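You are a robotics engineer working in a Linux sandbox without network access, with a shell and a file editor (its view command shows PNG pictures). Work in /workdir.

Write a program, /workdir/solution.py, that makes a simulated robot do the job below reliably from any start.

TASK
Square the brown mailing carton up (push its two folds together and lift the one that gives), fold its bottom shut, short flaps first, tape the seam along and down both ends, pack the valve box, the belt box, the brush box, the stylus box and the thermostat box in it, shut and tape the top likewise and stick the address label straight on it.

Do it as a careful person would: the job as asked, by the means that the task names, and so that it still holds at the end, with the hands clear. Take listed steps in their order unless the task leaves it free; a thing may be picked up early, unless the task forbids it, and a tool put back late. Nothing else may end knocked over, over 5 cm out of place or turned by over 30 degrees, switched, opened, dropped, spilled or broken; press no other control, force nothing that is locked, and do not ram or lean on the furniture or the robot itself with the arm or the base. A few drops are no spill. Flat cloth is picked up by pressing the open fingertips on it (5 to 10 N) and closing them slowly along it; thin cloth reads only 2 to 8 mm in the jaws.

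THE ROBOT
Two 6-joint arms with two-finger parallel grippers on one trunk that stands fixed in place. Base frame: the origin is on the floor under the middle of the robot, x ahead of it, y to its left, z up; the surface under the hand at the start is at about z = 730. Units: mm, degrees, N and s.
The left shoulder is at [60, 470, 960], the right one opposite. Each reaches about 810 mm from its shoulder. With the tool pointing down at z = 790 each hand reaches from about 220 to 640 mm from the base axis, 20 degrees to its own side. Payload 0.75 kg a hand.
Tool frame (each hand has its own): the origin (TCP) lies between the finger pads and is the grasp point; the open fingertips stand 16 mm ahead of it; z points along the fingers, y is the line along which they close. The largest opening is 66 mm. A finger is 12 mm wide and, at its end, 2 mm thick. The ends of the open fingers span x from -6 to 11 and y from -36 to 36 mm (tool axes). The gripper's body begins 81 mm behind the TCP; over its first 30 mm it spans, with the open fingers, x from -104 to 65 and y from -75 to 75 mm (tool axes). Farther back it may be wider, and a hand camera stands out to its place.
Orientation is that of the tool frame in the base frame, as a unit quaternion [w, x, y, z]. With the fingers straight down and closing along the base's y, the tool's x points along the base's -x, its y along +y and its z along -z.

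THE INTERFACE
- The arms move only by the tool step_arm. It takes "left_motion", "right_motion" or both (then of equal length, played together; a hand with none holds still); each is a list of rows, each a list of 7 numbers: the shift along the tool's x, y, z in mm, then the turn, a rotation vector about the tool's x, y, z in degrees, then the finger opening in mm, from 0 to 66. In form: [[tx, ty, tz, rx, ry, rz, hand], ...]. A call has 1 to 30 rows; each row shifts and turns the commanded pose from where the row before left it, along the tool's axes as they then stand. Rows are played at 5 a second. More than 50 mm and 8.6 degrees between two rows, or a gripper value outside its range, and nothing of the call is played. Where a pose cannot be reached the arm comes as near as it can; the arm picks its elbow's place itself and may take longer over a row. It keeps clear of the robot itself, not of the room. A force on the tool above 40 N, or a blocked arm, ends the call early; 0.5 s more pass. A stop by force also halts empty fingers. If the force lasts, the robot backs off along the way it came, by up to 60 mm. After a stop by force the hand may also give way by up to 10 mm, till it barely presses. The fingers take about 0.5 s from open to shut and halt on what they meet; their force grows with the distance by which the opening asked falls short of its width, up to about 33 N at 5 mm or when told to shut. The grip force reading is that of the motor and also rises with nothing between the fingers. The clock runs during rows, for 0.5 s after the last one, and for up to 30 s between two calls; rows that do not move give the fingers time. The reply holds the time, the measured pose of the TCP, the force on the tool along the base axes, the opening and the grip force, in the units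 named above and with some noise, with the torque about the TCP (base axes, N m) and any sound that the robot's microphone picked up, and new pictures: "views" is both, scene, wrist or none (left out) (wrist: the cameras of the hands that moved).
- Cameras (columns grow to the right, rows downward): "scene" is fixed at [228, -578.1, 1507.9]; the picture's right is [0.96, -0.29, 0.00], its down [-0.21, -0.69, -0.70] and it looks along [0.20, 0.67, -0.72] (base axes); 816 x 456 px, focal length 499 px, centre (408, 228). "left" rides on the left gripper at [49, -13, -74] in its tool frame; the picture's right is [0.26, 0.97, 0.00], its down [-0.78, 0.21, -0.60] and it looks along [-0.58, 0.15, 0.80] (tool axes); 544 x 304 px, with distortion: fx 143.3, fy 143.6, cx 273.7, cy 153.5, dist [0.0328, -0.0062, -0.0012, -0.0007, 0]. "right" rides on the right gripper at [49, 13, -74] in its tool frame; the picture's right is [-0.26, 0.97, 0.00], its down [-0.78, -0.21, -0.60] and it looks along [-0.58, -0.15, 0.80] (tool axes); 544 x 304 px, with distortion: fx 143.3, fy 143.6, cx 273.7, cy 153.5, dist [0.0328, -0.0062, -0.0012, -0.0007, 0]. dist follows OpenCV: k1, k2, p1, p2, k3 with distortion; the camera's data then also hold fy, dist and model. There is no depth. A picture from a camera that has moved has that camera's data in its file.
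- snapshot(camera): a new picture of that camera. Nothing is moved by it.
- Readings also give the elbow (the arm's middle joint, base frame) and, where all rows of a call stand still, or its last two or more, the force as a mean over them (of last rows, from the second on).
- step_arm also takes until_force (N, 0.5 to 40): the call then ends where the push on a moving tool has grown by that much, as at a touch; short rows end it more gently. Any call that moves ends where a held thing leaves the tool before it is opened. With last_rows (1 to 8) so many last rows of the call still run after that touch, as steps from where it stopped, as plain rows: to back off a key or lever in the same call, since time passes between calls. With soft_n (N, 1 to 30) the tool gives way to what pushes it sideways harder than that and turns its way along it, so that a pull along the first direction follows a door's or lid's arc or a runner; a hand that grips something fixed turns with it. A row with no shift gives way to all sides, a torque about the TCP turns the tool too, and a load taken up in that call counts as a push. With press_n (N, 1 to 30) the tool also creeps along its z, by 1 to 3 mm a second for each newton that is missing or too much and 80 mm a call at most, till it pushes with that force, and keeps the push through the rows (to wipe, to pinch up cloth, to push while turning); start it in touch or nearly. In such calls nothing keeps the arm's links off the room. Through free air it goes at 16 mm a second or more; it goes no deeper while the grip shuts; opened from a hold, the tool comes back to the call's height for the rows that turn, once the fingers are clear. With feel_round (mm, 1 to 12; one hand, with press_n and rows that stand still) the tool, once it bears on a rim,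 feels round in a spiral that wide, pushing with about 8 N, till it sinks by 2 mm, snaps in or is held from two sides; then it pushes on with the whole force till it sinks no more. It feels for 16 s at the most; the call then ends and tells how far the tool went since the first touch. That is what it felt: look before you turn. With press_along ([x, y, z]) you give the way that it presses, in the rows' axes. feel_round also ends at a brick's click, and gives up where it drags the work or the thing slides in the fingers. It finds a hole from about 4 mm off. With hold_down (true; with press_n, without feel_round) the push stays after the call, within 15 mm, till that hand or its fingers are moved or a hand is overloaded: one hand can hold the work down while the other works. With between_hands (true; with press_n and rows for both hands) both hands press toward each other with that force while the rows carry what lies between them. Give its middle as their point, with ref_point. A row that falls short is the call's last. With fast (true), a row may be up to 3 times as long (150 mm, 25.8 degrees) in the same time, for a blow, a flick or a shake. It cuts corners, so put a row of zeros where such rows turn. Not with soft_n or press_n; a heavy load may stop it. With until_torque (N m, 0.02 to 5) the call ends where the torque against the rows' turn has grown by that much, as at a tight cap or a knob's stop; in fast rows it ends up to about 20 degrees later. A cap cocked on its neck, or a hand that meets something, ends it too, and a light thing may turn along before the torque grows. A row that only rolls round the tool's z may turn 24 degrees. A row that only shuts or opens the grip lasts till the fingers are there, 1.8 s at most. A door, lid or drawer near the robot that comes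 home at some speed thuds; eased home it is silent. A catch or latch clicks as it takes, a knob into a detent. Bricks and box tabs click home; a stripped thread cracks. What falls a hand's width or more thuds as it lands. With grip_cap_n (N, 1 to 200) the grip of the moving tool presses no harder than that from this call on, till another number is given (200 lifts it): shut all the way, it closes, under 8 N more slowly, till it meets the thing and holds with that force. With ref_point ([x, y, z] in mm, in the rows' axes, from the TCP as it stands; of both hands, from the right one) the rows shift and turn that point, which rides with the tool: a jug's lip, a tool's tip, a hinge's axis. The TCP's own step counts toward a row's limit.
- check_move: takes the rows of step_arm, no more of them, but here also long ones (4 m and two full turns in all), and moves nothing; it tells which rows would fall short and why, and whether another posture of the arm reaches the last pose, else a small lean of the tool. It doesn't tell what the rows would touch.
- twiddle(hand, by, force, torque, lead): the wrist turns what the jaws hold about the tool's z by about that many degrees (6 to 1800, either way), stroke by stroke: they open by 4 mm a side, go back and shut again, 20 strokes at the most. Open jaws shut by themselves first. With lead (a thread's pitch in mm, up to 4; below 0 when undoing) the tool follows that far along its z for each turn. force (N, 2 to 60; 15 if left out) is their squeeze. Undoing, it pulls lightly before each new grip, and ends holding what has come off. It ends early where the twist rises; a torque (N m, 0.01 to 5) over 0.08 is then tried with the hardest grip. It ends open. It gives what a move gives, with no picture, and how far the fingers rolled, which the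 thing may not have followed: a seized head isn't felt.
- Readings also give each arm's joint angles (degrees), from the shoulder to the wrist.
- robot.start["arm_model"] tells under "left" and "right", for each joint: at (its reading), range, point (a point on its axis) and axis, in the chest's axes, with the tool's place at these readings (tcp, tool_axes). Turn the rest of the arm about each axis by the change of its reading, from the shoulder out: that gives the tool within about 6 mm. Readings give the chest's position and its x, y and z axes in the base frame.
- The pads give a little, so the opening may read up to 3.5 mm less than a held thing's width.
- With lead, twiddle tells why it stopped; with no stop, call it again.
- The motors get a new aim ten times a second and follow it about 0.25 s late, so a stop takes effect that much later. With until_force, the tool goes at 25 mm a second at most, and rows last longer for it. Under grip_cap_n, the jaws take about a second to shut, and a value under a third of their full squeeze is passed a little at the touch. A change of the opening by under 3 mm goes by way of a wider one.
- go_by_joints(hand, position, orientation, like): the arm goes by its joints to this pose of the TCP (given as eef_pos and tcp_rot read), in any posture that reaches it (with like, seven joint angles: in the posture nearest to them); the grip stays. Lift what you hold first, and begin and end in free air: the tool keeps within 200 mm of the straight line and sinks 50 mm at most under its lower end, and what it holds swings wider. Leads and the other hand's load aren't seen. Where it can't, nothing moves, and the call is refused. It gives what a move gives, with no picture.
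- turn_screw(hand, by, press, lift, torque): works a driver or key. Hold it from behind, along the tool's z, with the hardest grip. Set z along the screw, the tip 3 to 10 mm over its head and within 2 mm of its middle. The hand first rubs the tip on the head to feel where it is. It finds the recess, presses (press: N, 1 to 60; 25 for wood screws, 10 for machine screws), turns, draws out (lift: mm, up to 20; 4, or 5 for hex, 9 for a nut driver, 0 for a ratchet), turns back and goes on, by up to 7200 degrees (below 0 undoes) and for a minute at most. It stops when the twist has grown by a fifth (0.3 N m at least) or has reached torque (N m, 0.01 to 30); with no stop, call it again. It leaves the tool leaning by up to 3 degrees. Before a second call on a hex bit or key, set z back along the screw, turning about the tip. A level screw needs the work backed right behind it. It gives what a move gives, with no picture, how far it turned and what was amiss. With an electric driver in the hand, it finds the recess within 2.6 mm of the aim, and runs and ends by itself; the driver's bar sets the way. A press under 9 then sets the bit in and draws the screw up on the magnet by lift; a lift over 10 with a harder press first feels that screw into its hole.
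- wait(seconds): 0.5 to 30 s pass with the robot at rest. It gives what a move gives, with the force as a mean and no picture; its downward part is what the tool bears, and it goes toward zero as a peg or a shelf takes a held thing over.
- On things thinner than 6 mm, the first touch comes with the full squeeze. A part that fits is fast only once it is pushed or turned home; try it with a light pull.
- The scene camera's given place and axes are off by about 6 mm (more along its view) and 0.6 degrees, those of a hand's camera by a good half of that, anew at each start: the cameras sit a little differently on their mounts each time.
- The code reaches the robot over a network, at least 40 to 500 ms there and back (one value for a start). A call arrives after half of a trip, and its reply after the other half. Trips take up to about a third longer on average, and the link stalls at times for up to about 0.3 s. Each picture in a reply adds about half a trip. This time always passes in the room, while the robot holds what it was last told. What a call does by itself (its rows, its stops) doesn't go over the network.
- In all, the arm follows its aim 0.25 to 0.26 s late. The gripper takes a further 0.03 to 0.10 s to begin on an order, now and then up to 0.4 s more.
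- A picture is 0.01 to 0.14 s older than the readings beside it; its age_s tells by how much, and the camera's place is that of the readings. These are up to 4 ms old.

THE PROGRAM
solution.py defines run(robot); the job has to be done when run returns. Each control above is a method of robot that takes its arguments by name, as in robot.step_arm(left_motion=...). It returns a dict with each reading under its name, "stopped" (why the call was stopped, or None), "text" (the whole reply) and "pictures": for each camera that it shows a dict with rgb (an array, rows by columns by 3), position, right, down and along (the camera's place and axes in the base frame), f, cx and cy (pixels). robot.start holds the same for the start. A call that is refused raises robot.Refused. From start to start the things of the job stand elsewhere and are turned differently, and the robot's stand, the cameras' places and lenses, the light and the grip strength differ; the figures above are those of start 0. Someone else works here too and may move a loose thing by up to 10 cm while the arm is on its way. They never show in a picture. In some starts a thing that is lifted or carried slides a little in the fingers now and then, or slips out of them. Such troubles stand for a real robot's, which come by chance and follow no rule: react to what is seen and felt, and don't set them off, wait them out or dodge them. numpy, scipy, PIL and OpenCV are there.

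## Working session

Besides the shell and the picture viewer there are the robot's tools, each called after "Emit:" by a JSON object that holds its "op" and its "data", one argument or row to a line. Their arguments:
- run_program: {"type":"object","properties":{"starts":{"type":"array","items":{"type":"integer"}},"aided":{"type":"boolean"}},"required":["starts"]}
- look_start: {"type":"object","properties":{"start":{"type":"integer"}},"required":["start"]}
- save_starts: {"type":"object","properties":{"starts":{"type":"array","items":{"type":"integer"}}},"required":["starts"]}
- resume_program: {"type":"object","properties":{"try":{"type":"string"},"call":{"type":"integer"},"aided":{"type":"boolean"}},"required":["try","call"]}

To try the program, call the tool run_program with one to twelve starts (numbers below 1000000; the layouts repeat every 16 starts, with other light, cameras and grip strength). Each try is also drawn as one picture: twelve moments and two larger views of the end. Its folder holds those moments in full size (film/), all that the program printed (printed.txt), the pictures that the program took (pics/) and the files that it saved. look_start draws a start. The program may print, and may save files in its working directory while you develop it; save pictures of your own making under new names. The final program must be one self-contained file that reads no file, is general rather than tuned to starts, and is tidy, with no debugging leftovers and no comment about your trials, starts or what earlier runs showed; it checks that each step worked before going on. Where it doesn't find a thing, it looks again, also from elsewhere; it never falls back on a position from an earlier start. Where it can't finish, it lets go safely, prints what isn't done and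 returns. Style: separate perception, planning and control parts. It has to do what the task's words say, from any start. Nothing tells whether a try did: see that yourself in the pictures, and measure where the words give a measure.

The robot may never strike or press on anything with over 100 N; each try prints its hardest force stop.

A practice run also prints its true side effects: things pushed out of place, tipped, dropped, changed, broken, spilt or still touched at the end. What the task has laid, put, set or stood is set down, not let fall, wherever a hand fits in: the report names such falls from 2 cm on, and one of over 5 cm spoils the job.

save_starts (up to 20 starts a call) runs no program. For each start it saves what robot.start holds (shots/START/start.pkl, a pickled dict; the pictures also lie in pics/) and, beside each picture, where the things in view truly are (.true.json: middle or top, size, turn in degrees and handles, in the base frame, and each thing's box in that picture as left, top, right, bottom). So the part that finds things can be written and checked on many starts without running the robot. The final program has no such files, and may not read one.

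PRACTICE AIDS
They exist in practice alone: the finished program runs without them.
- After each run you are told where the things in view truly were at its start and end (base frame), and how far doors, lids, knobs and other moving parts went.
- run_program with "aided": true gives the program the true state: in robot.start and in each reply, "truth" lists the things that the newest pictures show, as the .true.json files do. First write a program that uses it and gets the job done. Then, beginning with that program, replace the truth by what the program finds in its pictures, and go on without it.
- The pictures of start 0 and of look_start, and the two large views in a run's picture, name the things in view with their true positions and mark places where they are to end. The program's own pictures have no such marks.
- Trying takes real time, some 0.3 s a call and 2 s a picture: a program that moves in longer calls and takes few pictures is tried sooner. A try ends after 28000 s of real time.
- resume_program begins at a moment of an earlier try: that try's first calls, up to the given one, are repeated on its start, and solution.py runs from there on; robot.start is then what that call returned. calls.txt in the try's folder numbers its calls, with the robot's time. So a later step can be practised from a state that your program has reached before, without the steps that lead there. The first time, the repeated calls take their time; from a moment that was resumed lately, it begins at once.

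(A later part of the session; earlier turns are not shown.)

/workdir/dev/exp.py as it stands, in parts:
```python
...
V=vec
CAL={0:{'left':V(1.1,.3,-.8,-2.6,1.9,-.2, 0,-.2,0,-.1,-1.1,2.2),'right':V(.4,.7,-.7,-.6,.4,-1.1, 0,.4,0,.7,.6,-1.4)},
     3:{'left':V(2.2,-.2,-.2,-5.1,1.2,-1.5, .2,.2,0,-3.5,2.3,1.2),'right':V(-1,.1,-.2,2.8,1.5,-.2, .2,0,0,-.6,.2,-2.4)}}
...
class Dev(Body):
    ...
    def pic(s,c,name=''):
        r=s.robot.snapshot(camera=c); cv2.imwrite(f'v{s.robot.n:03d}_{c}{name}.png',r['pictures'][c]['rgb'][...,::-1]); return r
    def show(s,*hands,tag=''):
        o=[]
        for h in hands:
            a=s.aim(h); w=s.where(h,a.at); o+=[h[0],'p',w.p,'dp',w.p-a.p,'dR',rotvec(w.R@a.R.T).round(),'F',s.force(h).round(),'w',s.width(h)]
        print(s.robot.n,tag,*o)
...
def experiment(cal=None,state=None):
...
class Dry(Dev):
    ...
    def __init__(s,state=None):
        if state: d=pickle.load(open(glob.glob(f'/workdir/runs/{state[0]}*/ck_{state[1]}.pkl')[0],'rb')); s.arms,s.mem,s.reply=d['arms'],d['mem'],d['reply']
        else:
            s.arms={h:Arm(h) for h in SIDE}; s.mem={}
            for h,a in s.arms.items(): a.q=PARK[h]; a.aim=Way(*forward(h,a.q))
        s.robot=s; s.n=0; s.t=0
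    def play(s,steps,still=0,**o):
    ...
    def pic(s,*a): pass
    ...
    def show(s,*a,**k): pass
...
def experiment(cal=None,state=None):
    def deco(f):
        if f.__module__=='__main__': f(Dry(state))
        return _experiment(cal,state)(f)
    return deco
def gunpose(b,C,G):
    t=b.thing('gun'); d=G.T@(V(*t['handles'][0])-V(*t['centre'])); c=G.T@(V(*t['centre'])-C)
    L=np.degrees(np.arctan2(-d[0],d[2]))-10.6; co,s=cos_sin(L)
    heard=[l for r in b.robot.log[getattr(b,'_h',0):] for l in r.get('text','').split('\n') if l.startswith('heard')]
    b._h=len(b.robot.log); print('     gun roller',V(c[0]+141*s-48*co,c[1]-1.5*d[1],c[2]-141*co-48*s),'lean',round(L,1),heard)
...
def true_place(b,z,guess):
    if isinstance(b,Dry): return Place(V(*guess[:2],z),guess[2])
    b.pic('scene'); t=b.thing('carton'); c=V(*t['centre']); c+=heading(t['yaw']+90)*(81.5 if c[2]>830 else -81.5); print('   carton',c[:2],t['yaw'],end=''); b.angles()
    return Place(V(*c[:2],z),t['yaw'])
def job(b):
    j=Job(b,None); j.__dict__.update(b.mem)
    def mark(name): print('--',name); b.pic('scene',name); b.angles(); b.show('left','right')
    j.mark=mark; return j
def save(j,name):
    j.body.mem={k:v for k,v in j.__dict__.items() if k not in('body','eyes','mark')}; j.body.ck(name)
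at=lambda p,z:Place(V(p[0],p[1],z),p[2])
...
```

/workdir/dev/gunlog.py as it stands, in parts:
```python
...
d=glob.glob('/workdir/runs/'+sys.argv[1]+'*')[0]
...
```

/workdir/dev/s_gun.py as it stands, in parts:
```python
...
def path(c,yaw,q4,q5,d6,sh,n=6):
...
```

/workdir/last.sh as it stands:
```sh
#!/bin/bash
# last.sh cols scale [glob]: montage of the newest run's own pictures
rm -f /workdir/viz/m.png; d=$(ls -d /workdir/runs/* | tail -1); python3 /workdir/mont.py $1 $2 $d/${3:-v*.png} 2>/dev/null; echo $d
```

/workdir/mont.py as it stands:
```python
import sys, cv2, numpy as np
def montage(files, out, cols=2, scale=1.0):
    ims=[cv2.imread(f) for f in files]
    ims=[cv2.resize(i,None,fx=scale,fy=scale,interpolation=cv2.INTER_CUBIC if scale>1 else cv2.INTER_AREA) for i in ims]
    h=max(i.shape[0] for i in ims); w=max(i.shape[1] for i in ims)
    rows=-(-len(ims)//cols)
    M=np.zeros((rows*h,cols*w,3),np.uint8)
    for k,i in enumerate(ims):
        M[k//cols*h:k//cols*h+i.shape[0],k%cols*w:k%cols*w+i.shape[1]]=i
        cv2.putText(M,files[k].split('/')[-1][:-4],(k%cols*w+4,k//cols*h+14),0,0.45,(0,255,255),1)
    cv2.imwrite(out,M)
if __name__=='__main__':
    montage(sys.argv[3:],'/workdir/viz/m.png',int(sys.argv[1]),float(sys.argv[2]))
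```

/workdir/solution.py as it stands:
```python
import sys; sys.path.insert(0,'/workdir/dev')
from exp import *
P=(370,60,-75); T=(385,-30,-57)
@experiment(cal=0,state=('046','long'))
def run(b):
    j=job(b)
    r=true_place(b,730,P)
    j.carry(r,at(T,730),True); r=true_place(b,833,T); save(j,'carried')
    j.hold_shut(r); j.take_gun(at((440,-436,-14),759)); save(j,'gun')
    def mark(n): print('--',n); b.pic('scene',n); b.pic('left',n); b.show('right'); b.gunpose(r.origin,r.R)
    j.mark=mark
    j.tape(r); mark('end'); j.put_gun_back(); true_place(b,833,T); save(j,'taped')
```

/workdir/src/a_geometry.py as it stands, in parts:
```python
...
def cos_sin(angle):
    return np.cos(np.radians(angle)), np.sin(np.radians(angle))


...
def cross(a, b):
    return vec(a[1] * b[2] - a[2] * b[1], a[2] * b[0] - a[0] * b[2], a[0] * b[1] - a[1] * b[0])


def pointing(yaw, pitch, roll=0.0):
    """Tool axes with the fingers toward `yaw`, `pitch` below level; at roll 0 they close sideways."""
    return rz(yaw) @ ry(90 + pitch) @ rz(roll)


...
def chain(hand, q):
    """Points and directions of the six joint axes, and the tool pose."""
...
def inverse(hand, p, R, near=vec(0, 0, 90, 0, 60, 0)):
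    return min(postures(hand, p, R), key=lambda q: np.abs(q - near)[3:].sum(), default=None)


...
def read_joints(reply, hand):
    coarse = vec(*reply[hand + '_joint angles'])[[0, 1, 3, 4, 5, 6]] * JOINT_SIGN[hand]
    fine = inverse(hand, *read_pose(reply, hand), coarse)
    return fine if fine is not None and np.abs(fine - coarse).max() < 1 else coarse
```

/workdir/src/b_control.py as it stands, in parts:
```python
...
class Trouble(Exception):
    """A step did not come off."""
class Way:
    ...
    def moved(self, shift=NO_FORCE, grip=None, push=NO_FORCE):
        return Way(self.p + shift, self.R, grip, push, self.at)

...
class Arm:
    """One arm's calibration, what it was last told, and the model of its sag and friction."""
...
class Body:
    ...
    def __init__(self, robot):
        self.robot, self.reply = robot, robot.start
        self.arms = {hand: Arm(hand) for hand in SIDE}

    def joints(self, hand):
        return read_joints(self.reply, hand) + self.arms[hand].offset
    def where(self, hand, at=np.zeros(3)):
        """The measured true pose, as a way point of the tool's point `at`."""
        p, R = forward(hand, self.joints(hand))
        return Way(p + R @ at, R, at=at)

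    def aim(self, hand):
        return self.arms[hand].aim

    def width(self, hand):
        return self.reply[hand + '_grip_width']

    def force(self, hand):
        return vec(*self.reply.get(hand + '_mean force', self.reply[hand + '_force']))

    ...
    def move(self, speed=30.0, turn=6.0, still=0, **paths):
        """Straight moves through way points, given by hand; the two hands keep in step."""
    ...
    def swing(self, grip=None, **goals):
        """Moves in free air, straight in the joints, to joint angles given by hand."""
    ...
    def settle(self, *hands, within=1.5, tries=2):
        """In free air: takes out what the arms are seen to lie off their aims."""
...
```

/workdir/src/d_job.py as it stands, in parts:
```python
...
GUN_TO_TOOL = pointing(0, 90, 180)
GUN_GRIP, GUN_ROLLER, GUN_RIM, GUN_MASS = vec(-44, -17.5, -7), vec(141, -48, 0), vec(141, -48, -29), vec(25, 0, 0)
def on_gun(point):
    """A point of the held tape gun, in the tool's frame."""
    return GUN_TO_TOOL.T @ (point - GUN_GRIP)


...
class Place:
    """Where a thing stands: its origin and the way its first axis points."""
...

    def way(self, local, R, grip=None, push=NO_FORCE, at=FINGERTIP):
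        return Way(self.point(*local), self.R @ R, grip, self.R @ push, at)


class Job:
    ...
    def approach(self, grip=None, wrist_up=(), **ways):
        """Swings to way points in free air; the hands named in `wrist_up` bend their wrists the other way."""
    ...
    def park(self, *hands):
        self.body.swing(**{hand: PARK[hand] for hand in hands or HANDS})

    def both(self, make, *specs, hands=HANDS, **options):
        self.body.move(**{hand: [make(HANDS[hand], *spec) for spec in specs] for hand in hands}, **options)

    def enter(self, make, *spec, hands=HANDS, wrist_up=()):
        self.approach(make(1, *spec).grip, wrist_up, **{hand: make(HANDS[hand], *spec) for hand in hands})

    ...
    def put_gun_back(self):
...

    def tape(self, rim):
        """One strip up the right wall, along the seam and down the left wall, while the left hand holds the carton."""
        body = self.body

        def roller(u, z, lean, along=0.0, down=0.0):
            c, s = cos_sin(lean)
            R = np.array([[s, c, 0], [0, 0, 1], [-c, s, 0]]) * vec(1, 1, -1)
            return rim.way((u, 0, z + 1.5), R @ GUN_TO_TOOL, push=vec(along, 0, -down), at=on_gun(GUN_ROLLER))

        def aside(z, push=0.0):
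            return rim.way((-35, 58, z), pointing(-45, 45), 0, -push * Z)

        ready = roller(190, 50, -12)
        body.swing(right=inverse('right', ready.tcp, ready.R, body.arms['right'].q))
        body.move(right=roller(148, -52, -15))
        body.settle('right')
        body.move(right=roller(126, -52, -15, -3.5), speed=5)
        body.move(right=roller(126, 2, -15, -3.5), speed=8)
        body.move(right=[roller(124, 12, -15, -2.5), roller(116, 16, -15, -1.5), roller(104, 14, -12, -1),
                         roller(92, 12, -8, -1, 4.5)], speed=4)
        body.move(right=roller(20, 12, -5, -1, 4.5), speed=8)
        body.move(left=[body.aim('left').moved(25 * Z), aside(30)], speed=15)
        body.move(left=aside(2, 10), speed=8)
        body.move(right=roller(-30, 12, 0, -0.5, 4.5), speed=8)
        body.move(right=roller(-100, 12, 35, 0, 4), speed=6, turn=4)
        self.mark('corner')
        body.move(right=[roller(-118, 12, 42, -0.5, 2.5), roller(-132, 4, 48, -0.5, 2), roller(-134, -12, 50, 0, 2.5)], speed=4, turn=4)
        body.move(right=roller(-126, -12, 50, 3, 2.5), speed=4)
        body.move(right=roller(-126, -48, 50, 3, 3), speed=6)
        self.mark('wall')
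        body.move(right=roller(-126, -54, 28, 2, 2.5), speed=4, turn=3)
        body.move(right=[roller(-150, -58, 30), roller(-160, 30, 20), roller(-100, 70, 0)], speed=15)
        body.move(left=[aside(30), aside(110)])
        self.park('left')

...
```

View /workdir/viz/m.png

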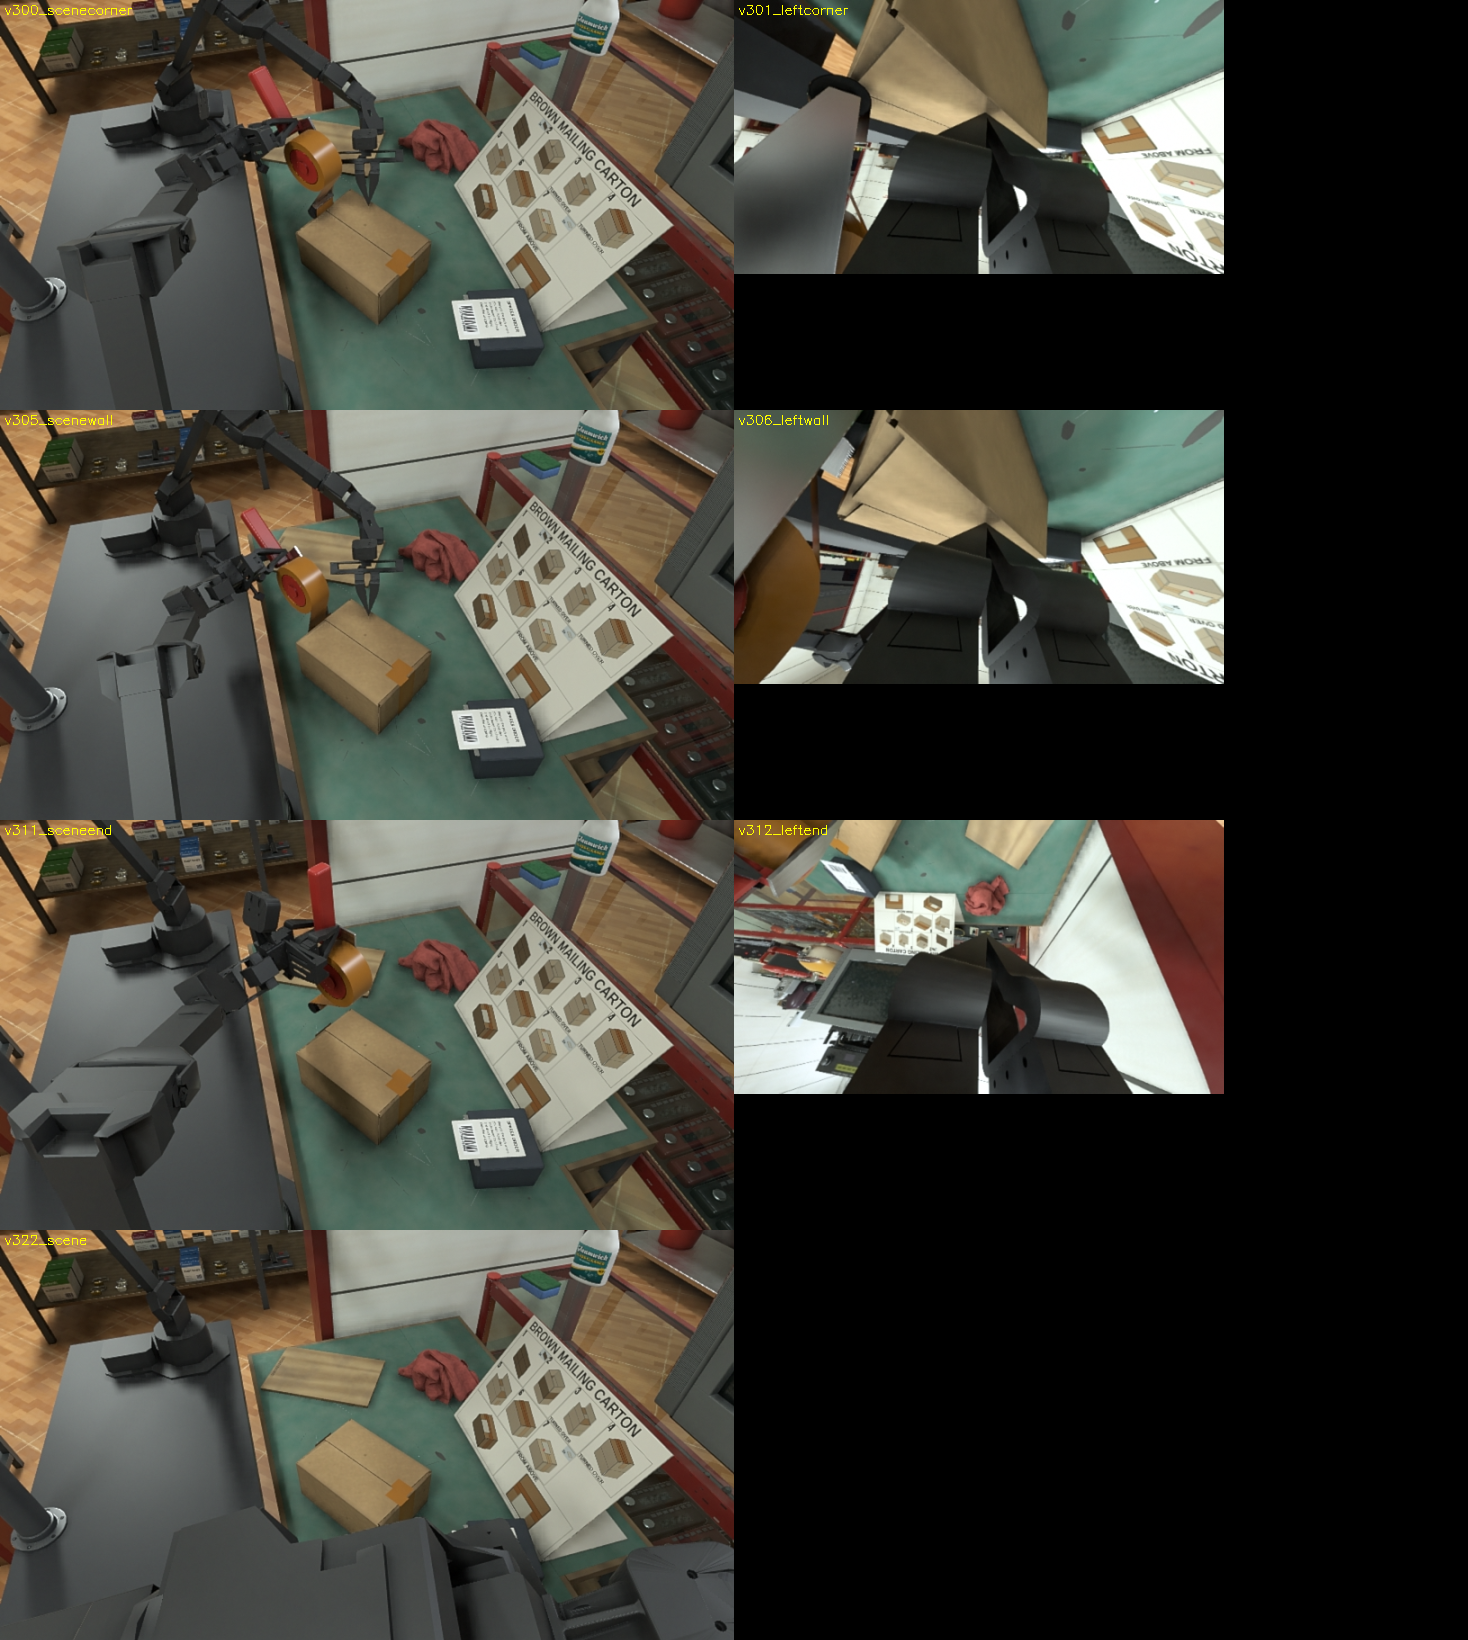

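```bash
cd /workdir; cat dev/gunlog.py; cat > dev/t_press.py <<'E'
import sys; sys.path.insert(0,'/workdir/dev')
from exp import *
run=sys.argv[1]; L=pickle.load(open(glob.glob(f'/workdir/runs/{run}*/log.pkl')[0],'rb'))
rim=Place(V(*map(float,sys.argv[2:5])),float(sys.argv[5])); off=CAL[0]['right'][:6]
for r in L:
    if 'right_eef_pos' not in r or r.get('right_grip_width',0)>30 or r['right_grip_width']<15: continue
    q=read_joints(r,'right')+off; P,A,t,R=chain('right',q); p=t+R@on_gun(GUN_ROLLER)
    loc=rim.R.T@(p-rim.origin)
    if np.abs(loc).max()>200: continue
    J=np.cross(A,p-P).T/1000; C=J@np.diag(np.radians(1/STIFFNESS))@J.T*1000; C=rim.R.T@C@rim.R
    fr=np.abs(rim.R.T@J)@np.radians(FRICTION)*1000
    g=[x for x in r.get('truth',[]) if x['name'].endswith('gun')]; tr=''
    if g:
        t_=g[0]; G=rim.R; d=G.T@(V(*t_['handles'][0])-V(*t_['centre'])); c=G.T@(V(*t_['centre'])-rim.origin); Ln=np.degrees(np.arctan2(-d[0],d[2]))-10.6; co,s=cos_sin(Ln); tr=V(c[0]+141*s-48*co,c[1]-1.5*d[1],c[2]-141*co-48*s,Ln)
    print(r['n'],loc,'q',q.round(),'C uu vv zz uz',np.diag(C),C[0,2].round(1),'fr',fr.round(),'F',(rim.R.T@V(*r['right_force'])).round(),r['right_grip_width'],[l[7:] for l in r.get('text','').split('\n') if l.startswith('heard')])
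E
python3 dev/t_press.py 047 381.4 -30.7 833 -60; python3 dev/t_press.py 040 385 -30 912 -57
```

```text
import sys,glob,pickle
sys.path.insert(0,'/workdir/dev')
from exp import *
d=glob.glob('/workdir/runs/'+sys.argv[1]+'*')[0]
L=pickle.load(open(d+'/log.pkl','rb')); h='right'
for r in L:
    T=[t for t in r.get('truth',[]) if 'gun' in t['name']]
    if h+'_eef_pos' in r and T:
        t=T[0]; q=read_joints(r,h)+CAL[0][h][:6]; p,R=forward(h,q)
        c=R.T@(V(*t['centre'])-p); d=c-R.T@(V(*t['handles'][0])-p)
        print(r['n'],r['clock'],'q',q.round(),'c',c.round(),'pivot',round(np.degrees(np.arctan2(d[2],d[0])),1),'pry',round(np.degrees(np.arcsin(d[1]/95.3)),1),'w',r[h+'_grip_width'],'g',(R.T@-Z*10).round(),[l for l in r['text'].split('\n') if l.startswith('heard')])
288 [184.4  -6.8  44.7] q [ 23.   4. 128. -12. -43.  21.] C uu vv zz uz [8.6 1.8 3.5] -1.2 fr [3. 4. 9.] F [ 0.  1. -1.] 21.8 []
289 [143.9 -10.  -56.5] q [ 29.  21. 133.  -1. -63.  15.] C uu vv zz uz [9.3 2.4 3. ] -0.9 fr [3. 6. 8.] F [ 1.  0. -0.] 21.8 []
290 [150.   -3.7 -54.3] q [ 29.  21. 131.  -1. -62.  15.] C uu vv zz uz [9.3 2.4 3.1] -0.9 fr [3. 6. 8.] F [ -0.  -2. -10.] 21.8 []
291 [148.9  -0.6 -51.7] q [ 29.  21. 131.  -1. -62.  15.] C uu vv zz uz [9.4 2.3 3.1] -0.9 fr [3. 6. 8.] F [-1. -1. -8.] 21.8 []
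292 [115.1  -2.2 -45.6] q [ 33.  21. 131.   2. -62.  15.] C uu vv zz uz [9.3 2.5 3.2] -1.1 fr [3. 6. 9.] F [  6.  -1. -10.] 22.7 ['rip']
293 [108.   -2.1  13.9] q [ 34.  11. 130.   3. -51.  15.] C uu vv zz uz [8.6 2.2 3.5] -1.2 fr [3. 5. 9.] F [ 2. -0. -9.] 22.7 ['rip, rip']
294 [83.6 -6.9 14.7] q [ 44.   9. 128.  16. -47.  -3.] C uu vv zz uz [8.8 2.1 2.9] -1.0 fr [4. 5. 9.] F [ 2. -7. -0.] 22.0 []
295 [  7.8 -10.6  14.4] q [ 58.  12. 122.  35. -48. -19.] C uu vv zz uz [9.  2.7 2.9] -1.0 fr [5. 5. 9.] F [ 5. -6.  0.] 21.9 ['rip']
296 [ 7.3 -9.5 14.6] q [ 58.  12. 121.  36. -49. -20.] C uu vv zz uz [9.  2.7 2.9] -1.0 fr [5. 5. 9.] F [ 3. -4. -0.] 21.9 []
297 [ 7.2 -9.3 14.5] q [ 58.  12. 121.  36. -49. -20.] C uu vv zz uz [9.  2.7 2.9] -1.0 fr [5. 5. 9.] F [ 4. -5. -0.] 21.9 []
298 [-39.5 -10.   14.1] q [ 67.  17. 114.  48. -50. -34.] C uu vv zz uz [9.4 3.2 3. ] -0.7 fr [6. 5. 9.] F [ 5. -6. -0.] 21.9 ['snap']
299 [-111.7  -13.8   14. ] q [ 84.  38.  79.  72. -57. -91.] C uu vv zz uz [9.3 5.3 5.4] 1.2 fr [6. 4. 9.] F [ 8. -5. -1.] 21.9 []
302 [-144.5  -10.8   -3.8] q [  89.   55.   56.   77.  -59. -114.] C uu vv zz uz [8.6 5.7 7.5] 1.5 fr [6. 4. 9.] F [13. -7. -2.] 21.9 []
303 [-121.9   -6.5  -10. ] q [  87.   54.   60.   76.  -60. -113.] C uu vv zz uz [8.6 5.4 7.5] 1.5 fr [6. 4. 9.] F [-14.   7.  -9.] 22.0 ['rip']
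304 [-120.8   -7.9  -42.3] q [  87.   57.   60.   75.  -61. -109.] C uu vv zz uz [8.6 5.6 7.2] 1.2 fr [6. 4. 9.] F [ 8. -7.  0.] 22.0 []
307 [-127.2   -8.7  -49.2] q [ 84.  45.  79.  68. -60. -79.] C uu vv zz uz [9.6 5.5 5. ] 0.5 fr [7. 5. 9.] F [-13.   6.  -6.] 22.0 ['snap']
308 [-102.5   -0.9   80.6] q [ 74.  18.  98.  63. -49. -54.] C uu vv zz uz [10.   4.1  3.6] -0.2 fr [ 5.  4. 10.] F [-7.  7. -5.] 22.0 []
309 [-102.8   -1.    80.8] q [ 74.  18.  99.  63. -49. -54.] C uu vv zz uz [10.   4.1  3.6] -0.2 fr [ 5.  4. 10.] F [-6.  7. -5.] 22.0 []
310 [-102.7   -1.3   80.9] q [ 74.  18.  99.  63. -49. -54.] C uu vv zz uz [10.   4.1  3.6] -0.2 fr [ 5.  4. 10.] F [-6.  5. -6.] 22.0 []
94 [184.6  17.1  60.1] q [ 22.   1. 112. -30. -27.  39.] C uu vv zz uz [10.3  1.1  4.2] -2.3 fr [ 4.  3. 10.] F [0. 0. 0.] 22.0 []
95 [143.4  17.  -46.1] q [ 27.  12. 122. -10. -45.  22.] C uu vv zz uz [9.4 1.8 3.9] -1.2 fr [3. 5. 9.] F [ 0.  0. -0.] 22.0 []
96 [143.6  12.7 -51.4] q [ 27.  12. 122. -11. -45.  23.] C uu vv zz uz [9.3 1.9 3.8] -1.3 fr [4. 5. 9.] F [0. 2. 0.] 22.0 []
97 [118.5  11.6 -50.9] q [ 30.  12. 123.  -7. -45.  21.] C uu vv zz uz [9.2 2.  3.8] -1.3 fr [3. 5. 9.] F [ 7.  4. -7.] 22.2 ['rip']
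98 [114.   10.9   0.1] q [ 31.   5. 119.  -7. -35.  23.] C uu vv zz uz [9.2 1.7 4.1] -1.7 fr [ 3.  4. 10.] F [  6.  -0. -11.] 22.6 ['rip']
99 [86.6  9.8 13.7] q [ 41.   3. 118.  10. -31.  -2.] C uu vv zz uz [9.8 1.7 3.3] -1.1 fr [ 4.  4. 10.] F [ 2. -2. -2.] 21.7 ['rip, rip']
100 [15.4  8.2 13.6] q [ 54.   6. 113.  33. -34. -25.] C uu vv zz uz [10.   2.2  3.1] -0.5 fr [ 4.  4. 10.] F [ 4. -6.  1.] 21.7 ['rip']
101 [15.1  8.5 13.6] q [ 54.   6. 113.  33. -34. -25.] C uu vv zz uz [10.1  2.2  3.1] -0.5 fr [ 4.  4. 10.] F [ 4. -5.  2.] 21.7 []
102 [14.2  8.9 13.3] q [ 54.   6. 113.  34. -34. -25.] C uu vv zz uz [10.1  2.2  3.1] -0.5 fr [ 4.  4. 10.] F [ 3. -4.  1.] 21.7 ['rip']
103 [-31.4   7.2  13.7] q [ 63.  10. 107.  48. -38. -43.] C uu vv zz uz [10.4  2.6  3.1] -0.0 fr [ 5.  4. 10.] F [ 4. -5.  1.] 21.7 ['rip']
104 [-102.3    8.    14.7] q [  82.   31.   78.   73.  -49. -100.] C uu vv zz uz [10.2  4.2  6.1] 2.1 fr [ 5.  3. 10.] F [ 8. -6.  0.] 21.7 ['rip, rip']
107 [-133.1   15.5   10.4] q [  88.   49.   56.   74.  -55. -127.] C uu vv zz uz [9.  4.1 9.3] 1.9 fr [ 5.  3. 10.] F [12. -9. -4.] 21.7 []
108 [-120.8   17.4   10.3] q [  87.   48.   59.   72.  -55. -125.] C uu vv zz uz [8.9 4.  9.3] 1.6 fr [ 5.  3. 10.] F [-18.   8.  -5.] 21.8 []
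109 [-121.3   18.6  -22. ] q [  87.   51.   61.   69.  -56. -120.] C uu vv zz uz [9.  4.1 9.1] 1.3 fr [ 5.  3. 10.] F [-6.  1. -0.] 22.1 ['rip']
112 [-122.3   17.   -43.2] q [ 83.  38.  78.  64. -54. -89.] C uu vv zz uz [10.1  4.4  6.1] 1.3 fr [ 6.  4. 10.] F [-14.   9.  -6.] 22.1 ['rip, snap']
113 [-93.6  16.6  73.2] q [ 71.  14.  90.  69. -39. -68.] C uu vv zz uz [11.5  3.4  3.5] 0.6 fr [ 5.  3. 10.] F [-7.  8. -3.] 22.1 []
114 [-93.8  15.5  72.5] q [ 71.  13.  91.  69. -39. -68.] C uu vv zz uz [11.5  3.4  3.5] 0.6 fr [ 5.  3. 10.] F [-6.  9. -4.] 22.1 []
115 [-93.6  15.2  72.5] q [ 71.  13.  91.  69. -39. -68.] C uu vv zz uz [11.5  3.4  3.5] 0.6 fr [ 5.  3. 10.] F [-6.  7. -3.] 22.1 []
```

```bash
cd /workdir; python3 - <<'E'
p='src/d_job.py'; s=open(p).read()
s=s.replace("roller(148, -52, -15)","roller(148, -62, -15)").replace("roller(126, -52, -15, -3.5)","roller(126, -62, -15, -3.5)")
s=s.replace("roller(92, 12, -8, -1, 4.5)","roller(94, 12, -8, -1, 9)").replace("roller(104, 14, -12, -1),","roller(104, 14, -12, -1, 3),")
s=s.replace("roller(20, 12, -5, -1, 4.5)","roller(20, 12, -5, -1, 9)").replace("roller(-30, 12, 0, -0.5, 4.5)","roller(-30, 12, 0, -0.5, 9)").replace("roller(-100, 12, 35, 0, 4)","roller(-100, 12, 35, 0, 7.5)")
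s=s.replace("roller(-118, 12, 42, -0.5, 2.5)","roller(-118, 12, 42, -0.5, 4)").replace("roller(-126, -48, 50, 3, 3)","roller(-126, -56, 50, 3, 3)").replace("roller(-126, -54, 28, 2, 2.5)","roller(-126, -60, 28, 2, 2.5)").replace("roller(-150, -58, 30)","roller(-150, -60, 30)")
open(p,'w').write(s)
E
cat > solution.py <<'E'
import sys; sys.path.insert(0,'/workdir/dev')
from exp import *
P=(370,60,-75); T=(381.4,-30.7,-60)
@experiment(cal=0,state=('047','gun'))
def run(b):
    j=job(b); r=at(T,833)
    def mark(n): print('--',n); b.pic('scene',n); b.show('right'); b.gunpose(r.origin,r.R)
    j.mark=mark
    j.tape(r); mark('end'); j.put_gun_back(); r=true_place(b,833,T); save(j,'taped')
    j.approach(66,left=r.way((-190,0,20),pointing(0,60))); b.pic('left'); j.park()
    j.approach(66,right=r.way((190,0,20),pointing(180,60))); b.pic('right'); j.park()
E
python3 solution.py
```

```text
tape 303 l 9 [-37.  37.  82. -53.  55.  98.] step=14
-- corner
-- wall
-- end
```

Emit:
{"op": "resume_program", "data": {
  "try": "047_start0",
  "call": 287,
  "aided": true
}}

```text
start 0: the program ran to its end; ended at 691 s after 38 calls; force stops 0; side effects: none; picture: runs/048_start0/film.png
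truly, at the start (base frame, mm): brown mailing carton middle [394.0, 5.0, 732.0], turned -94.0 degrees; valve box middle [498.0, 416.0, 758.0], turned -32.0 degrees; brown mailing carton inside top [350.0, 8.0, 813.0], turned -94.0 degrees; belt box middle [445.0, 312.0, 751.0], turned -32.0 degrees; brush box middle [391.0, 477.0, 753.0], turned -32.0 degrees; stylus box middle [358.0, 361.0, 750.0], turned -32.0 degrees; thermostat box middle [294.0, 418.0, 755.0], turned -32.0 degrees; address label middle [545.0, -254.0, 805.0], turned -104.0 degrees; brown mailing carton left bottom flap middle [309.0, 41.0, 738.0], turned to 0.0 degrees (shut 90.0, open 0.0); brown mailing carton front bottom flap middle [303.0, 11.0, 732.0], turned to 0.0 degrees (shut 90.0, open 0.0); brown mailing carton left wall middle [396.0, 35.0, 738.0], turned to 2.0 degrees (shut 90.0, open 0.0); brown mailing carton back bottom flap middle [292.0, -149.0, 741.0], turned to 0.0 degrees (shut 90.0, open 0.0); brown mailing carton back wall middle [383.0, -155.0, 741.0], turned to 178.0 degrees (shut 90.0, open 0.0); brown mailing carton right bottom flap middle [294.0, -179.0, 735.0], turned to -0.0 degrees (shut 90.0, open 0.0); brown mailing carton left top flap middle [483.0, 29.0, 738.0], turned to 0.0 degrees (shut 90.0, open 0.0); order board middle [397.0, 401.0, 734.0], turned -122.0 degrees
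truly, at the end (base frame, mm): brown mailing carton middle [395.0, 117.0, 782.0], turned -63.0 degrees; address label middle [545.0, -254.0, 805.0], turned -104.0 degrees; brown mailing carton left top flap middle [292.0, 142.0, 829.0], turned to 90.0 degrees (shut 90.0, open 0.0); brown mailing carton front top flap middle [358.0, 99.0, 833.0], turned to 90.3 degrees (shut 90.0, open 0.0)
truly, parts that move: brown mailing carton left bottom flap turns from 90 (shut) to 0 (open) degrees: 0 at the start, 0 to 89.8 on the way, 89.7 at the end; brown mailing carton front bottom flap turns from 90 (shut) to 0 (open) degrees: 0 at the start, 0 to 0 on the way, 0 at the end; brown mailing carton left wall turns from 90 (shut) to 0 (open) degrees: 2 at the start, 2 to 87.6 on the way, 87.6 at the end; brown mailing carton back bottom flap turns from 90 (shut) to 0 (open) degrees: 0 at the start, 0 to 0 on the way, 0 at the end; brown mailing carton back wall turns from 90 (shut) to 0 (open) degrees: 178 at the start, 92.4 to 178 on the way, 92.4 at the end; brown mailing carton right bottom flap turns from 90 (shut) to 0 (open) degrees: -0 at the start, -0 to -0 on the way, -0 at the end; brown mailing carton left top flap turns from 90 (shut) to 0 (open) degrees: 0 at the start, 0 to 90 on the way, 90 at the end; brown mailing carton front top flap turns from 90 (shut) to 0 (open) degrees: 52.4 at the start, 52.3 to 90.3 on the way, 90.3 at the end
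-- corner
300  r p [347.4   9.9 805.1] dp [ 16.  -46.  -41.4] dR [-3.  7. -6.] F [  4. -22.  -4.] w 26.5
     gun roller [ 3.4 12.1 -4. ] lean 51.7 ['heard: rip', 'heard: snap, rip', 'heard: rip', 'heard: rip', 'heard: rip']
-- wall
304  r p [338.9  59.3 800.3] dp [ 20.5 -19.1  21.8] dR [-4. -3. -1.] F [-1. -9. 10.] w 27.1
     gun roller [-53.   20.6  16.2] lean 74.6 ['heard: rip, rip', 'heard: rip']
-- end
309  r p [331.2  47.8 896.4] dp [-0.2 -8.1 -8.1] dR [-3. -0.  2.] F [ 2.  8. -6.] w 21.6
     gun roller [-89.6   3.4  49.4] lean 3.4 []
   carton [322.4  80. ] -63.0     leftT=90 frontT=90.3
checkpoint taped call 319
```

```bash
cd /workdir; python3 dev/t_press.py 048 381.4 -30.7 833 -60; ./last.sh 2 0.9 'v*'
```

```text
288 [185.1  -7.3  45.2] q [ 23.   4. 128. -12. -42.  21.] C uu vv zz uz [8.6 1.8 3.5] -1.2 fr [3. 4. 9.] F [-1.  1. -1.] 21.7 []
289 [140.1  -6.4 -57.7] q [ 29.  23. 132.  -2. -66.  16.] C uu vv zz uz [9.5 2.4 3.1] -0.9 fr [3. 6. 8.] F [-1. -2.  6.] 21.7 []
290 [142.6   1.3 -56.4] q [ 29.  23. 131.  -1. -64.  16.] C uu vv zz uz [9.5 2.4 3.2] -0.9 fr [3. 6. 8.] F [-2. -6.  5.] 21.7 []
291 [143.6   1.9 -56.7] q [ 29.  23. 131.  -1. -64.  16.] C uu vv zz uz [9.6 2.4 3.2] -0.9 fr [3. 6. 8.] F [-3.  0.  8.] 21.7 []
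292 [122.   -2.2 -59.4] q [ 33.  23. 131.   2. -63.  15.] C uu vv zz uz [9.4 2.5 3.1] -1.0 fr [3. 6. 8.] F [6. 2. 3.] 22.0 ['rip']
293 [119.9 -10.1  -7.8] q [ 33.  12. 130.   3. -50.  14.] C uu vv zz uz [8.4 2.3 3.3] -1.2 fr [3. 6. 9.] F [  3.  -2. -11.] 22.0 ['snap, rip']
294 [120.2 -21.7 -17.4] q [ 41.  10. 129.  16. -45.  -7.] C uu vv zz uz [8.6 2.2 2.5] -0.7 fr [4. 6. 8.] F [ 7. -5. -2.] 21.9 ['rip']
295 [ 62.8 -19.9 -24.9] q [ 54.  14. 123.  36. -47. -24.] C uu vv zz uz [8.9 2.5 2.4] -0.6 fr [5. 6. 8.] F [13. -8. -2.] 27.4 ['rip']
296 [ 24.4 -28.6 -21.5] q [ 57.  14. 123.  37. -46. -22.] C uu vv zz uz [8.7 2.8 2.4] -0.8 fr [5. 6. 9.] F [ 3. -3. -4.] 21.9 []
297 [ 23.9 -28.4 -21.1] q [ 57.  14. 123.  37. -46. -22.] C uu vv zz uz [8.7 2.8 2.4] -0.8 fr [5. 6. 9.] F [ 2. -5. -4.] 21.9 []
298 [ -1.6 -21.6 -22.8] q [ 64.  19. 115.  50. -48. -37.] C uu vv zz uz [9.2 3.1 2.5] -0.4 fr [6. 5. 9.] F [10. -7. -2.] 21.9 []
299 [-52.1  -9.2 -27.9] q [ 78.  40.  82.  77. -56. -92.] C uu vv zz uz [9.5 5.  4.8] 1.6 fr [6. 4. 9.] F [21. -8. -4.] 26.5 ['rip']
301 [-134.9   -3.6    3.3] q [  88.   55.   56.   76.  -59. -116.] C uu vv zz uz [8.6 5.4 7.9] 1.5 fr [6. 4. 9.] F [ 9. -7.  5.] 23.2 ['rip, rip']
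302 [-99.8   6.5   1.2] q [  85.   54.   60.   75.  -59. -116.] C uu vv zz uz [8.6 5.  8. ] 1.4 fr [6. 4. 9.] F [-11.   7.  -1.] 23.2 ['rip']
303 [-99.2   8.2 -32.7] q [  86.   58.   59.   72.  -61. -113.] C uu vv zz uz [8.6 5.  7.9] 1.1 fr [6. 4. 9.] F [ 7. -6. 10.] 27.1 []
305 [-111.1    7.4  -20.4] q [ 83.  44.  78.  65. -60. -84.] C uu vv zz uz [9.7 5.  5.7] 0.7 fr [6. 4. 9.] F [-8.  2. 13.] 28.6 []
306 [-93.5  -3.1  64. ] q [ 73.  19.  99.  64. -48. -55.] C uu vv zz uz [10.   4.1  3.4] -0.1 fr [ 6.  4. 10.] F [-7.  7. -5.] 21.6 []
307 [-93.3  -3.7  63.5] q [ 73.  19.  99.  63. -48. -55.] C uu vv zz uz [10.   4.1  3.4] -0.1 fr [ 6.  4. 10.] F [-6.  7. -7.] 21.6 []
308 [-93.1  -4.2  63.4] q [ 73.  18.  99.  63. -48. -55.] C uu vv zz uz [10.   4.1  3.4] -0.1 fr [ 6.  4. 10.] F [-6.  6. -6.] 21.6 []
/workdir/runs/048_start0
```

View /workdir/viz/m.png

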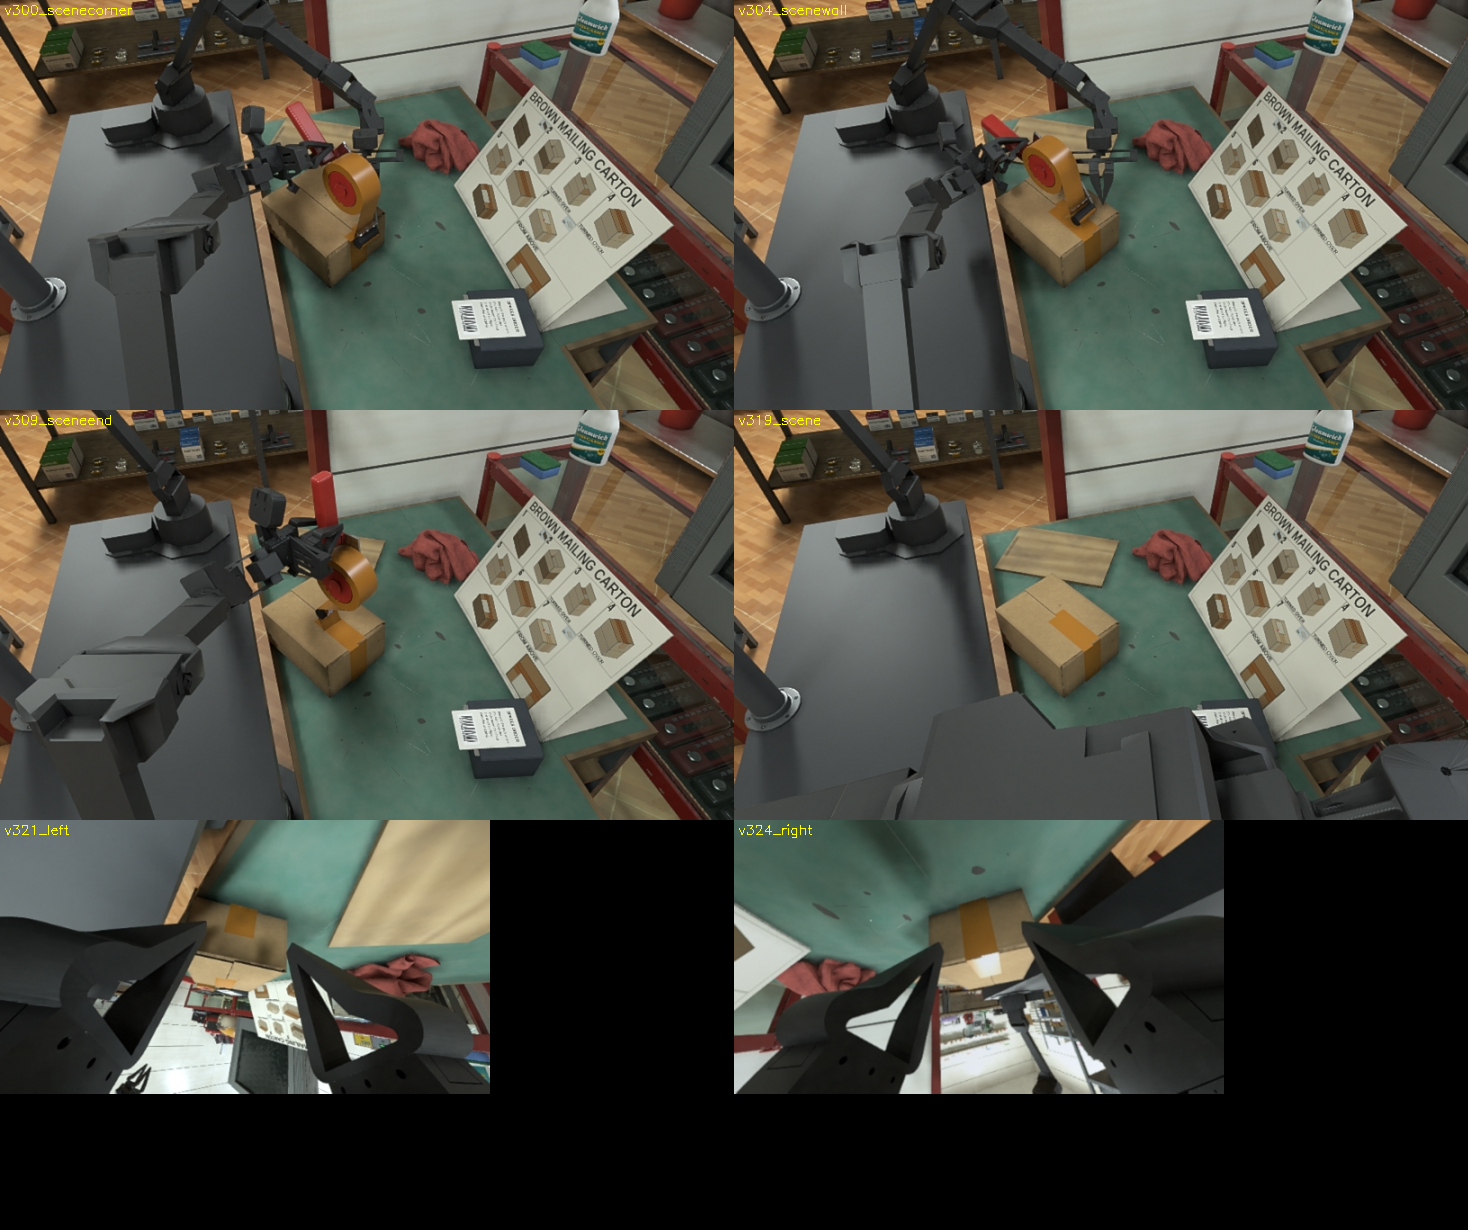

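```bash
cd /workdir; python3 - <<'E'
import pickle
L=pickle.load(open('/workdir/runs/048_start0/log.pkl','rb'))
print([ (k,v) for k,v in L[6].items() if k not in('truth','pictures','kw')])
p='src/d_job.py'; s=open(p).read()
a=s.index("    def tape(self"); b=s.index("    def mark(")
s=s[:a]+'''    def tape(self, rim, down=9.0):
        """One strip up the right wall, along the seam and down the left wall, while the left hand holds the carton.
        Tells whether the strip was heard to run in one piece."""
        body, trim, nose = self.body, np.zeros(3), on_gun(GUN_ROLLER)

        def roller(u, z, lean, along=0.0, down=0.0):
            c, s = cos_sin(lean)
            R = np.array([[s, c, 0], [0, 0, -1], [-c, s, 0]])
            return rim.way(trim + (u, 0, z + 1.5), R @ GUN_TO_TOOL, push=vec(along, 0, -down), at=nose)

        def roll(*specs, speed=5, until=lambda u, z: True, nudge=(0, 0)):
            for _ in range(5):
                body.move(right=[roller(*spec) for spec in specs], speed=speed, turn=4)
                u, v, z = rim.local(body.where('right', nose).p)
                self.mark(f'{specs[-1]} {u:.0f} {v:.0f} {z - 1.5:.0f} {trim} {body.width("right")} {body.sounds} {body.force("right")}')
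                trim[1] = np.clip(trim[1] - 0.6 * v, -25, 25)
                if until(u, z - 1.5):
                    return
                trim[[0, 2]] += nudge
                specs = specs[-1:]
            raise Trouble('the tape gun does not get round the corner')

        def aside(z, push=0.0):
            return rim.way((-35, 58, z), pointing(-45, 45), 0, -push * Z)

        ready = roller(180, 50, -8)
        body.swing(right=inverse('right', ready.tcp, ready.R, body.arms['right'].q))
        body.move(right=roller(152, -20, -8))
        body.move(right=roller(148, -50, -8), speed=10)
        body.settle('right', within=3)
        body.sounds.clear()
        roll((126, -50, -8, -3.5))
        roll((126, 2, -8, -3.5), speed=8, until=lambda u, z: z > -3, nudge=(0, 6))
        roll((124, 12, -8, -2.5), (116, 16, -8, -1.5), (102, 15, -8, -1, 1), speed=4,
             until=lambda u, z: u < 110 and z > 6, nudge=(-2, 5))
        trim[[0, 2]] = 0
        roll((94, 12, -8, -1, down), (60, 12, -6, -1, down), speed=7)
        roll((20, 12, -5, -1, down), speed=8)
        body.move(left=[body.aim('left').moved(25 * Z), aside(30)], speed=15)
        body.move(left=aside(2, 10), speed=8)
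        roll((-30, 12, 0, -0.5, down), speed=8)
        roll((-65, 12, 17, 0, down - 1), speed=6)
        roll((-100, 12, 35, 0, down - 2), speed=6)
        roll((-118, 12, 42, -0.5, 4), (-132, 4, 48, -0.5, 2), (-134, -12, 50, 0, 2.5), speed=4,
             until=lambda u, z: u < -118 and z < 0, nudge=(-7, -3))
        trim[0] = 0
        roll((-126, -12, 50, 3, 2.5), speed=4)
        roll((-126, -54, 50, 3, 3), speed=6, until=lambda u, z: z < -42, nudge=(0, -7))
        whole = 'snap' not in body.sounds and body.sounds.count('rip') >= 5
        roll((-126, -58, 28, 2, 2.5), speed=4)
        trim[:] = 0
        body.move(right=[roller(-150, -58, 30), roller(-160, 30, 20), roller(-100, 70, 0)], speed=15)
        body.move(left=[aside(30), aside(110)])
        self.park('left')
        return whole

'''+s[b:]
s=s.replace('''    def way(self, local''','''    def local(self, point):
        return (point - self.origin) @ self.R

    def way(self, local''')
open(p,'w').write(s)
p='src/b_control.py'; s=open(p).read()
s=s.replace('''        self.arms = {hand: Arm(hand) for hand in SIDE}
''','''        self.arms = {hand: Arm(hand) for hand in SIDE}
        self.sounds = []
''').replace('''                                             **options)
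''','''                                             **options)
            for line in self.reply['text'].splitlines():
                if line.startswith('heard:'):
                    self.sounds += line[6:].replace(',', ' ').split()
''')
open(p,'w').write(s)
p='dev/exp.py'; s=open(p).read()
s=s.replace("s.robot=s; s.n=0; s.t=0","s.robot=s; s.n=0; s.t=0; s.sounds=[]")
open(p,'w').write(s)
E
cat > solution.py <<'E'
import sys; sys.path.insert(0,'/workdir/dev')
from exp import *
P=(370,60,-75); T=(381.4,-30.7,-60)
@experiment(cal=0,state=('047','gun'))
def run(b):
    j=job(b); r=at(T,833)
    j.mark=print
    print(j.tape(r),b.sounds); j.put_gun_back(); r=true_place(b,833,T); save(j,'taped')
    j.approach(66,left=r.way((-190,0,20),pointing(0,60))); b.pic('left'); j.park()
    j.approach(66,right=r.way((190,0,20),pointing(180,60))); b.pic('right'); j.park()
E
python3 solution.py | cut -c1-150
```

```text
[('stopped', None), ('text', "clock: 612.6\nleft_eef_pos: [347.9, 24.5, 850.2]\nleft_tcp_rot: [0.213, 0.618, 0.745, -0.133]\nleft_force: [1.9, -3.1, 13.3]\nleft_moment: [-0.08, 0.16, 0.04]\nleft_grip_width: 65.3\nleft_gripper_force: 0.0\nleft_joint angles: [53.9, 27.7, 0.0, 97.5, 18.4, 28.1, -39.7]\nleft_elbow: [174.8, 317.7, 1200.1]\nright_eef_pos: [486.1, -208.4, 996.6]\nright_tcp_rot: [0.635, -0.075, 0.716, 0.279]\nright_force: [0.4, -3.8, -11.1]\nright_moment: [-0.54, -0.55, 0.03]\nright_grip_width: 22.0\nright_gripper_force: 32.8\nright_joint angles: [32.7, 11.4, 0.0, 131.0, 3.8, -50.3, 15.3]\nright_elbow: [160.7, -405.6, 1242.0]\nright joints allow a turn about the tool's z of: [160.0, -190.0]\nchest position: [-0.1, -0.1, 960.2]\nchest axes: [[1.0, 0.0, 0.0], [0.0, 1.0, 0.0002], [0.0, -0.0002, 1.0]]\nheard: snap, rip"), ('clock', 612.6), ('left_eef_pos', [347.9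, 24.5, 850.2]), ('left_tcp_rot', [0.213, 0.618, 0.745, -0.133]), ('left_force', [1.9, -3.1, 13.3]), ('left_moment', [-0.08, 0.16, 0.04]), ('left_grip_width', 65.3), ('left_gripper_force', 0.0), ('left_joint angles', [53.9, 27.7, 0.0, 97.5, 18.4, 28.1, -39.7]), ('left_elbow', [174.8, 317.7, 1200.1]), ('right_eef_pos', [486.1, -208.4, 996.6]), ('right_tcp_rot', [0.635, -0.075, 0.716, 0.279]), ('right_force', [0.4, -3.8, -11.1]), ('right_moment', [-0.54, -0.55, 0.03]), ('right_grip_width', 22.0), ('right_gripper_force', 32.8), ('right_joint angles', [32.7, 11.4, 0.0, 131.0, 3.8, -50.3, 15.3]), ('right_elbow', [160.7, -405.6, 1242.0]), ("right joints allow a turn about the tool's z of", [160.0, -190.0]), ('chest position', [-0.1, -0.1, 960.2]), ('chest axes', [[1.0, 0.0, 0.0], [0.0, 1.0, 0.0002], [0.0, -0.0002, 1.0]]), ('heard', 'snap, rip'), ('n', 293), ('call', 'step_arm')]
(126, -50, -8, -3.5) 126 -0 -50 [0. 0. 0.] 21.8 [] [ 2.9 -1.  -2.6]
(126, 2, -8, -3.5) 126 0 2 [0. 0. 0.] 21.8 [] [ 2.9 -1.  -2.6]
(102, 15, -8, -1, 1) 102 -0 15 [ 0. -0.  0.] 21.8 [] [ 2.9 -1.  -2.6]
(60, 12, -6, -1, 9.0) 60 -0 12 [ 0. -0.  0.] 21.8 [] [ 2.9 -1.  -2.6]
(20, 12, -5, -1, 9.0) 20 0 12 [ 0. -0.  0.] 21.8 [] [ 2.9 -1.  -2.6]
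tape 323 l 9 [-37.  37.  82. -53.  55.  98.] step=14
(-30, 12, 0, -0.5, 9.0) -30 0 12 [ 0. -0.  0.] 21.8 [] [ 2.9 -1.  -2.6]
(-65, 12, 17, 0, 8.0) -65 -0 12 [ 0. -0.  0.] 21.8 [] [ 2.9 -1.  -2.6]
(-100, 12, 35, 0, 7.0) -100 -0 12 [ 0. -0.  0.] 21.8 [] [ 2.9 -1.  -2.6]
(-134, -12, 50, 0, 2.5) -134 0 -12 [0. 0. 0.] 21.8 [] [ 2.9 -1.  -2.6]
(-126, -12, 50, 3, 2.5) -126 0 -12 [0. 0. 0.] 21.8 [] [ 2.9 -1.  -2.6]
(-126, -54, 50, 3, 3) -126 -0 -54 [ 0. -0.  0.] 21.8 [] [ 2.9 -1.  -2.6]
(-126, -58, 28, 2, 2.5) -126 0 -58 [0. 0. 0.] 21.8 [] [ 2.9 -1.  -2.6]
False []
```

```bash
cd /workdir; python3 - <<'E'
p='src/b_control.py'; s=open(p).read()
s=s.replace('''            for line in self.reply['text'].splitlines():
                if line.startswith('heard:'):
                    self.sounds += line[6:].replace(',', ' ').split()
''','''            self.sounds += self.reply.get('heard', '').replace(',', ' ').split()
''')
open(p,'w').write(s)
E
python3 solution.py | tail -1
```

```text
False []
```

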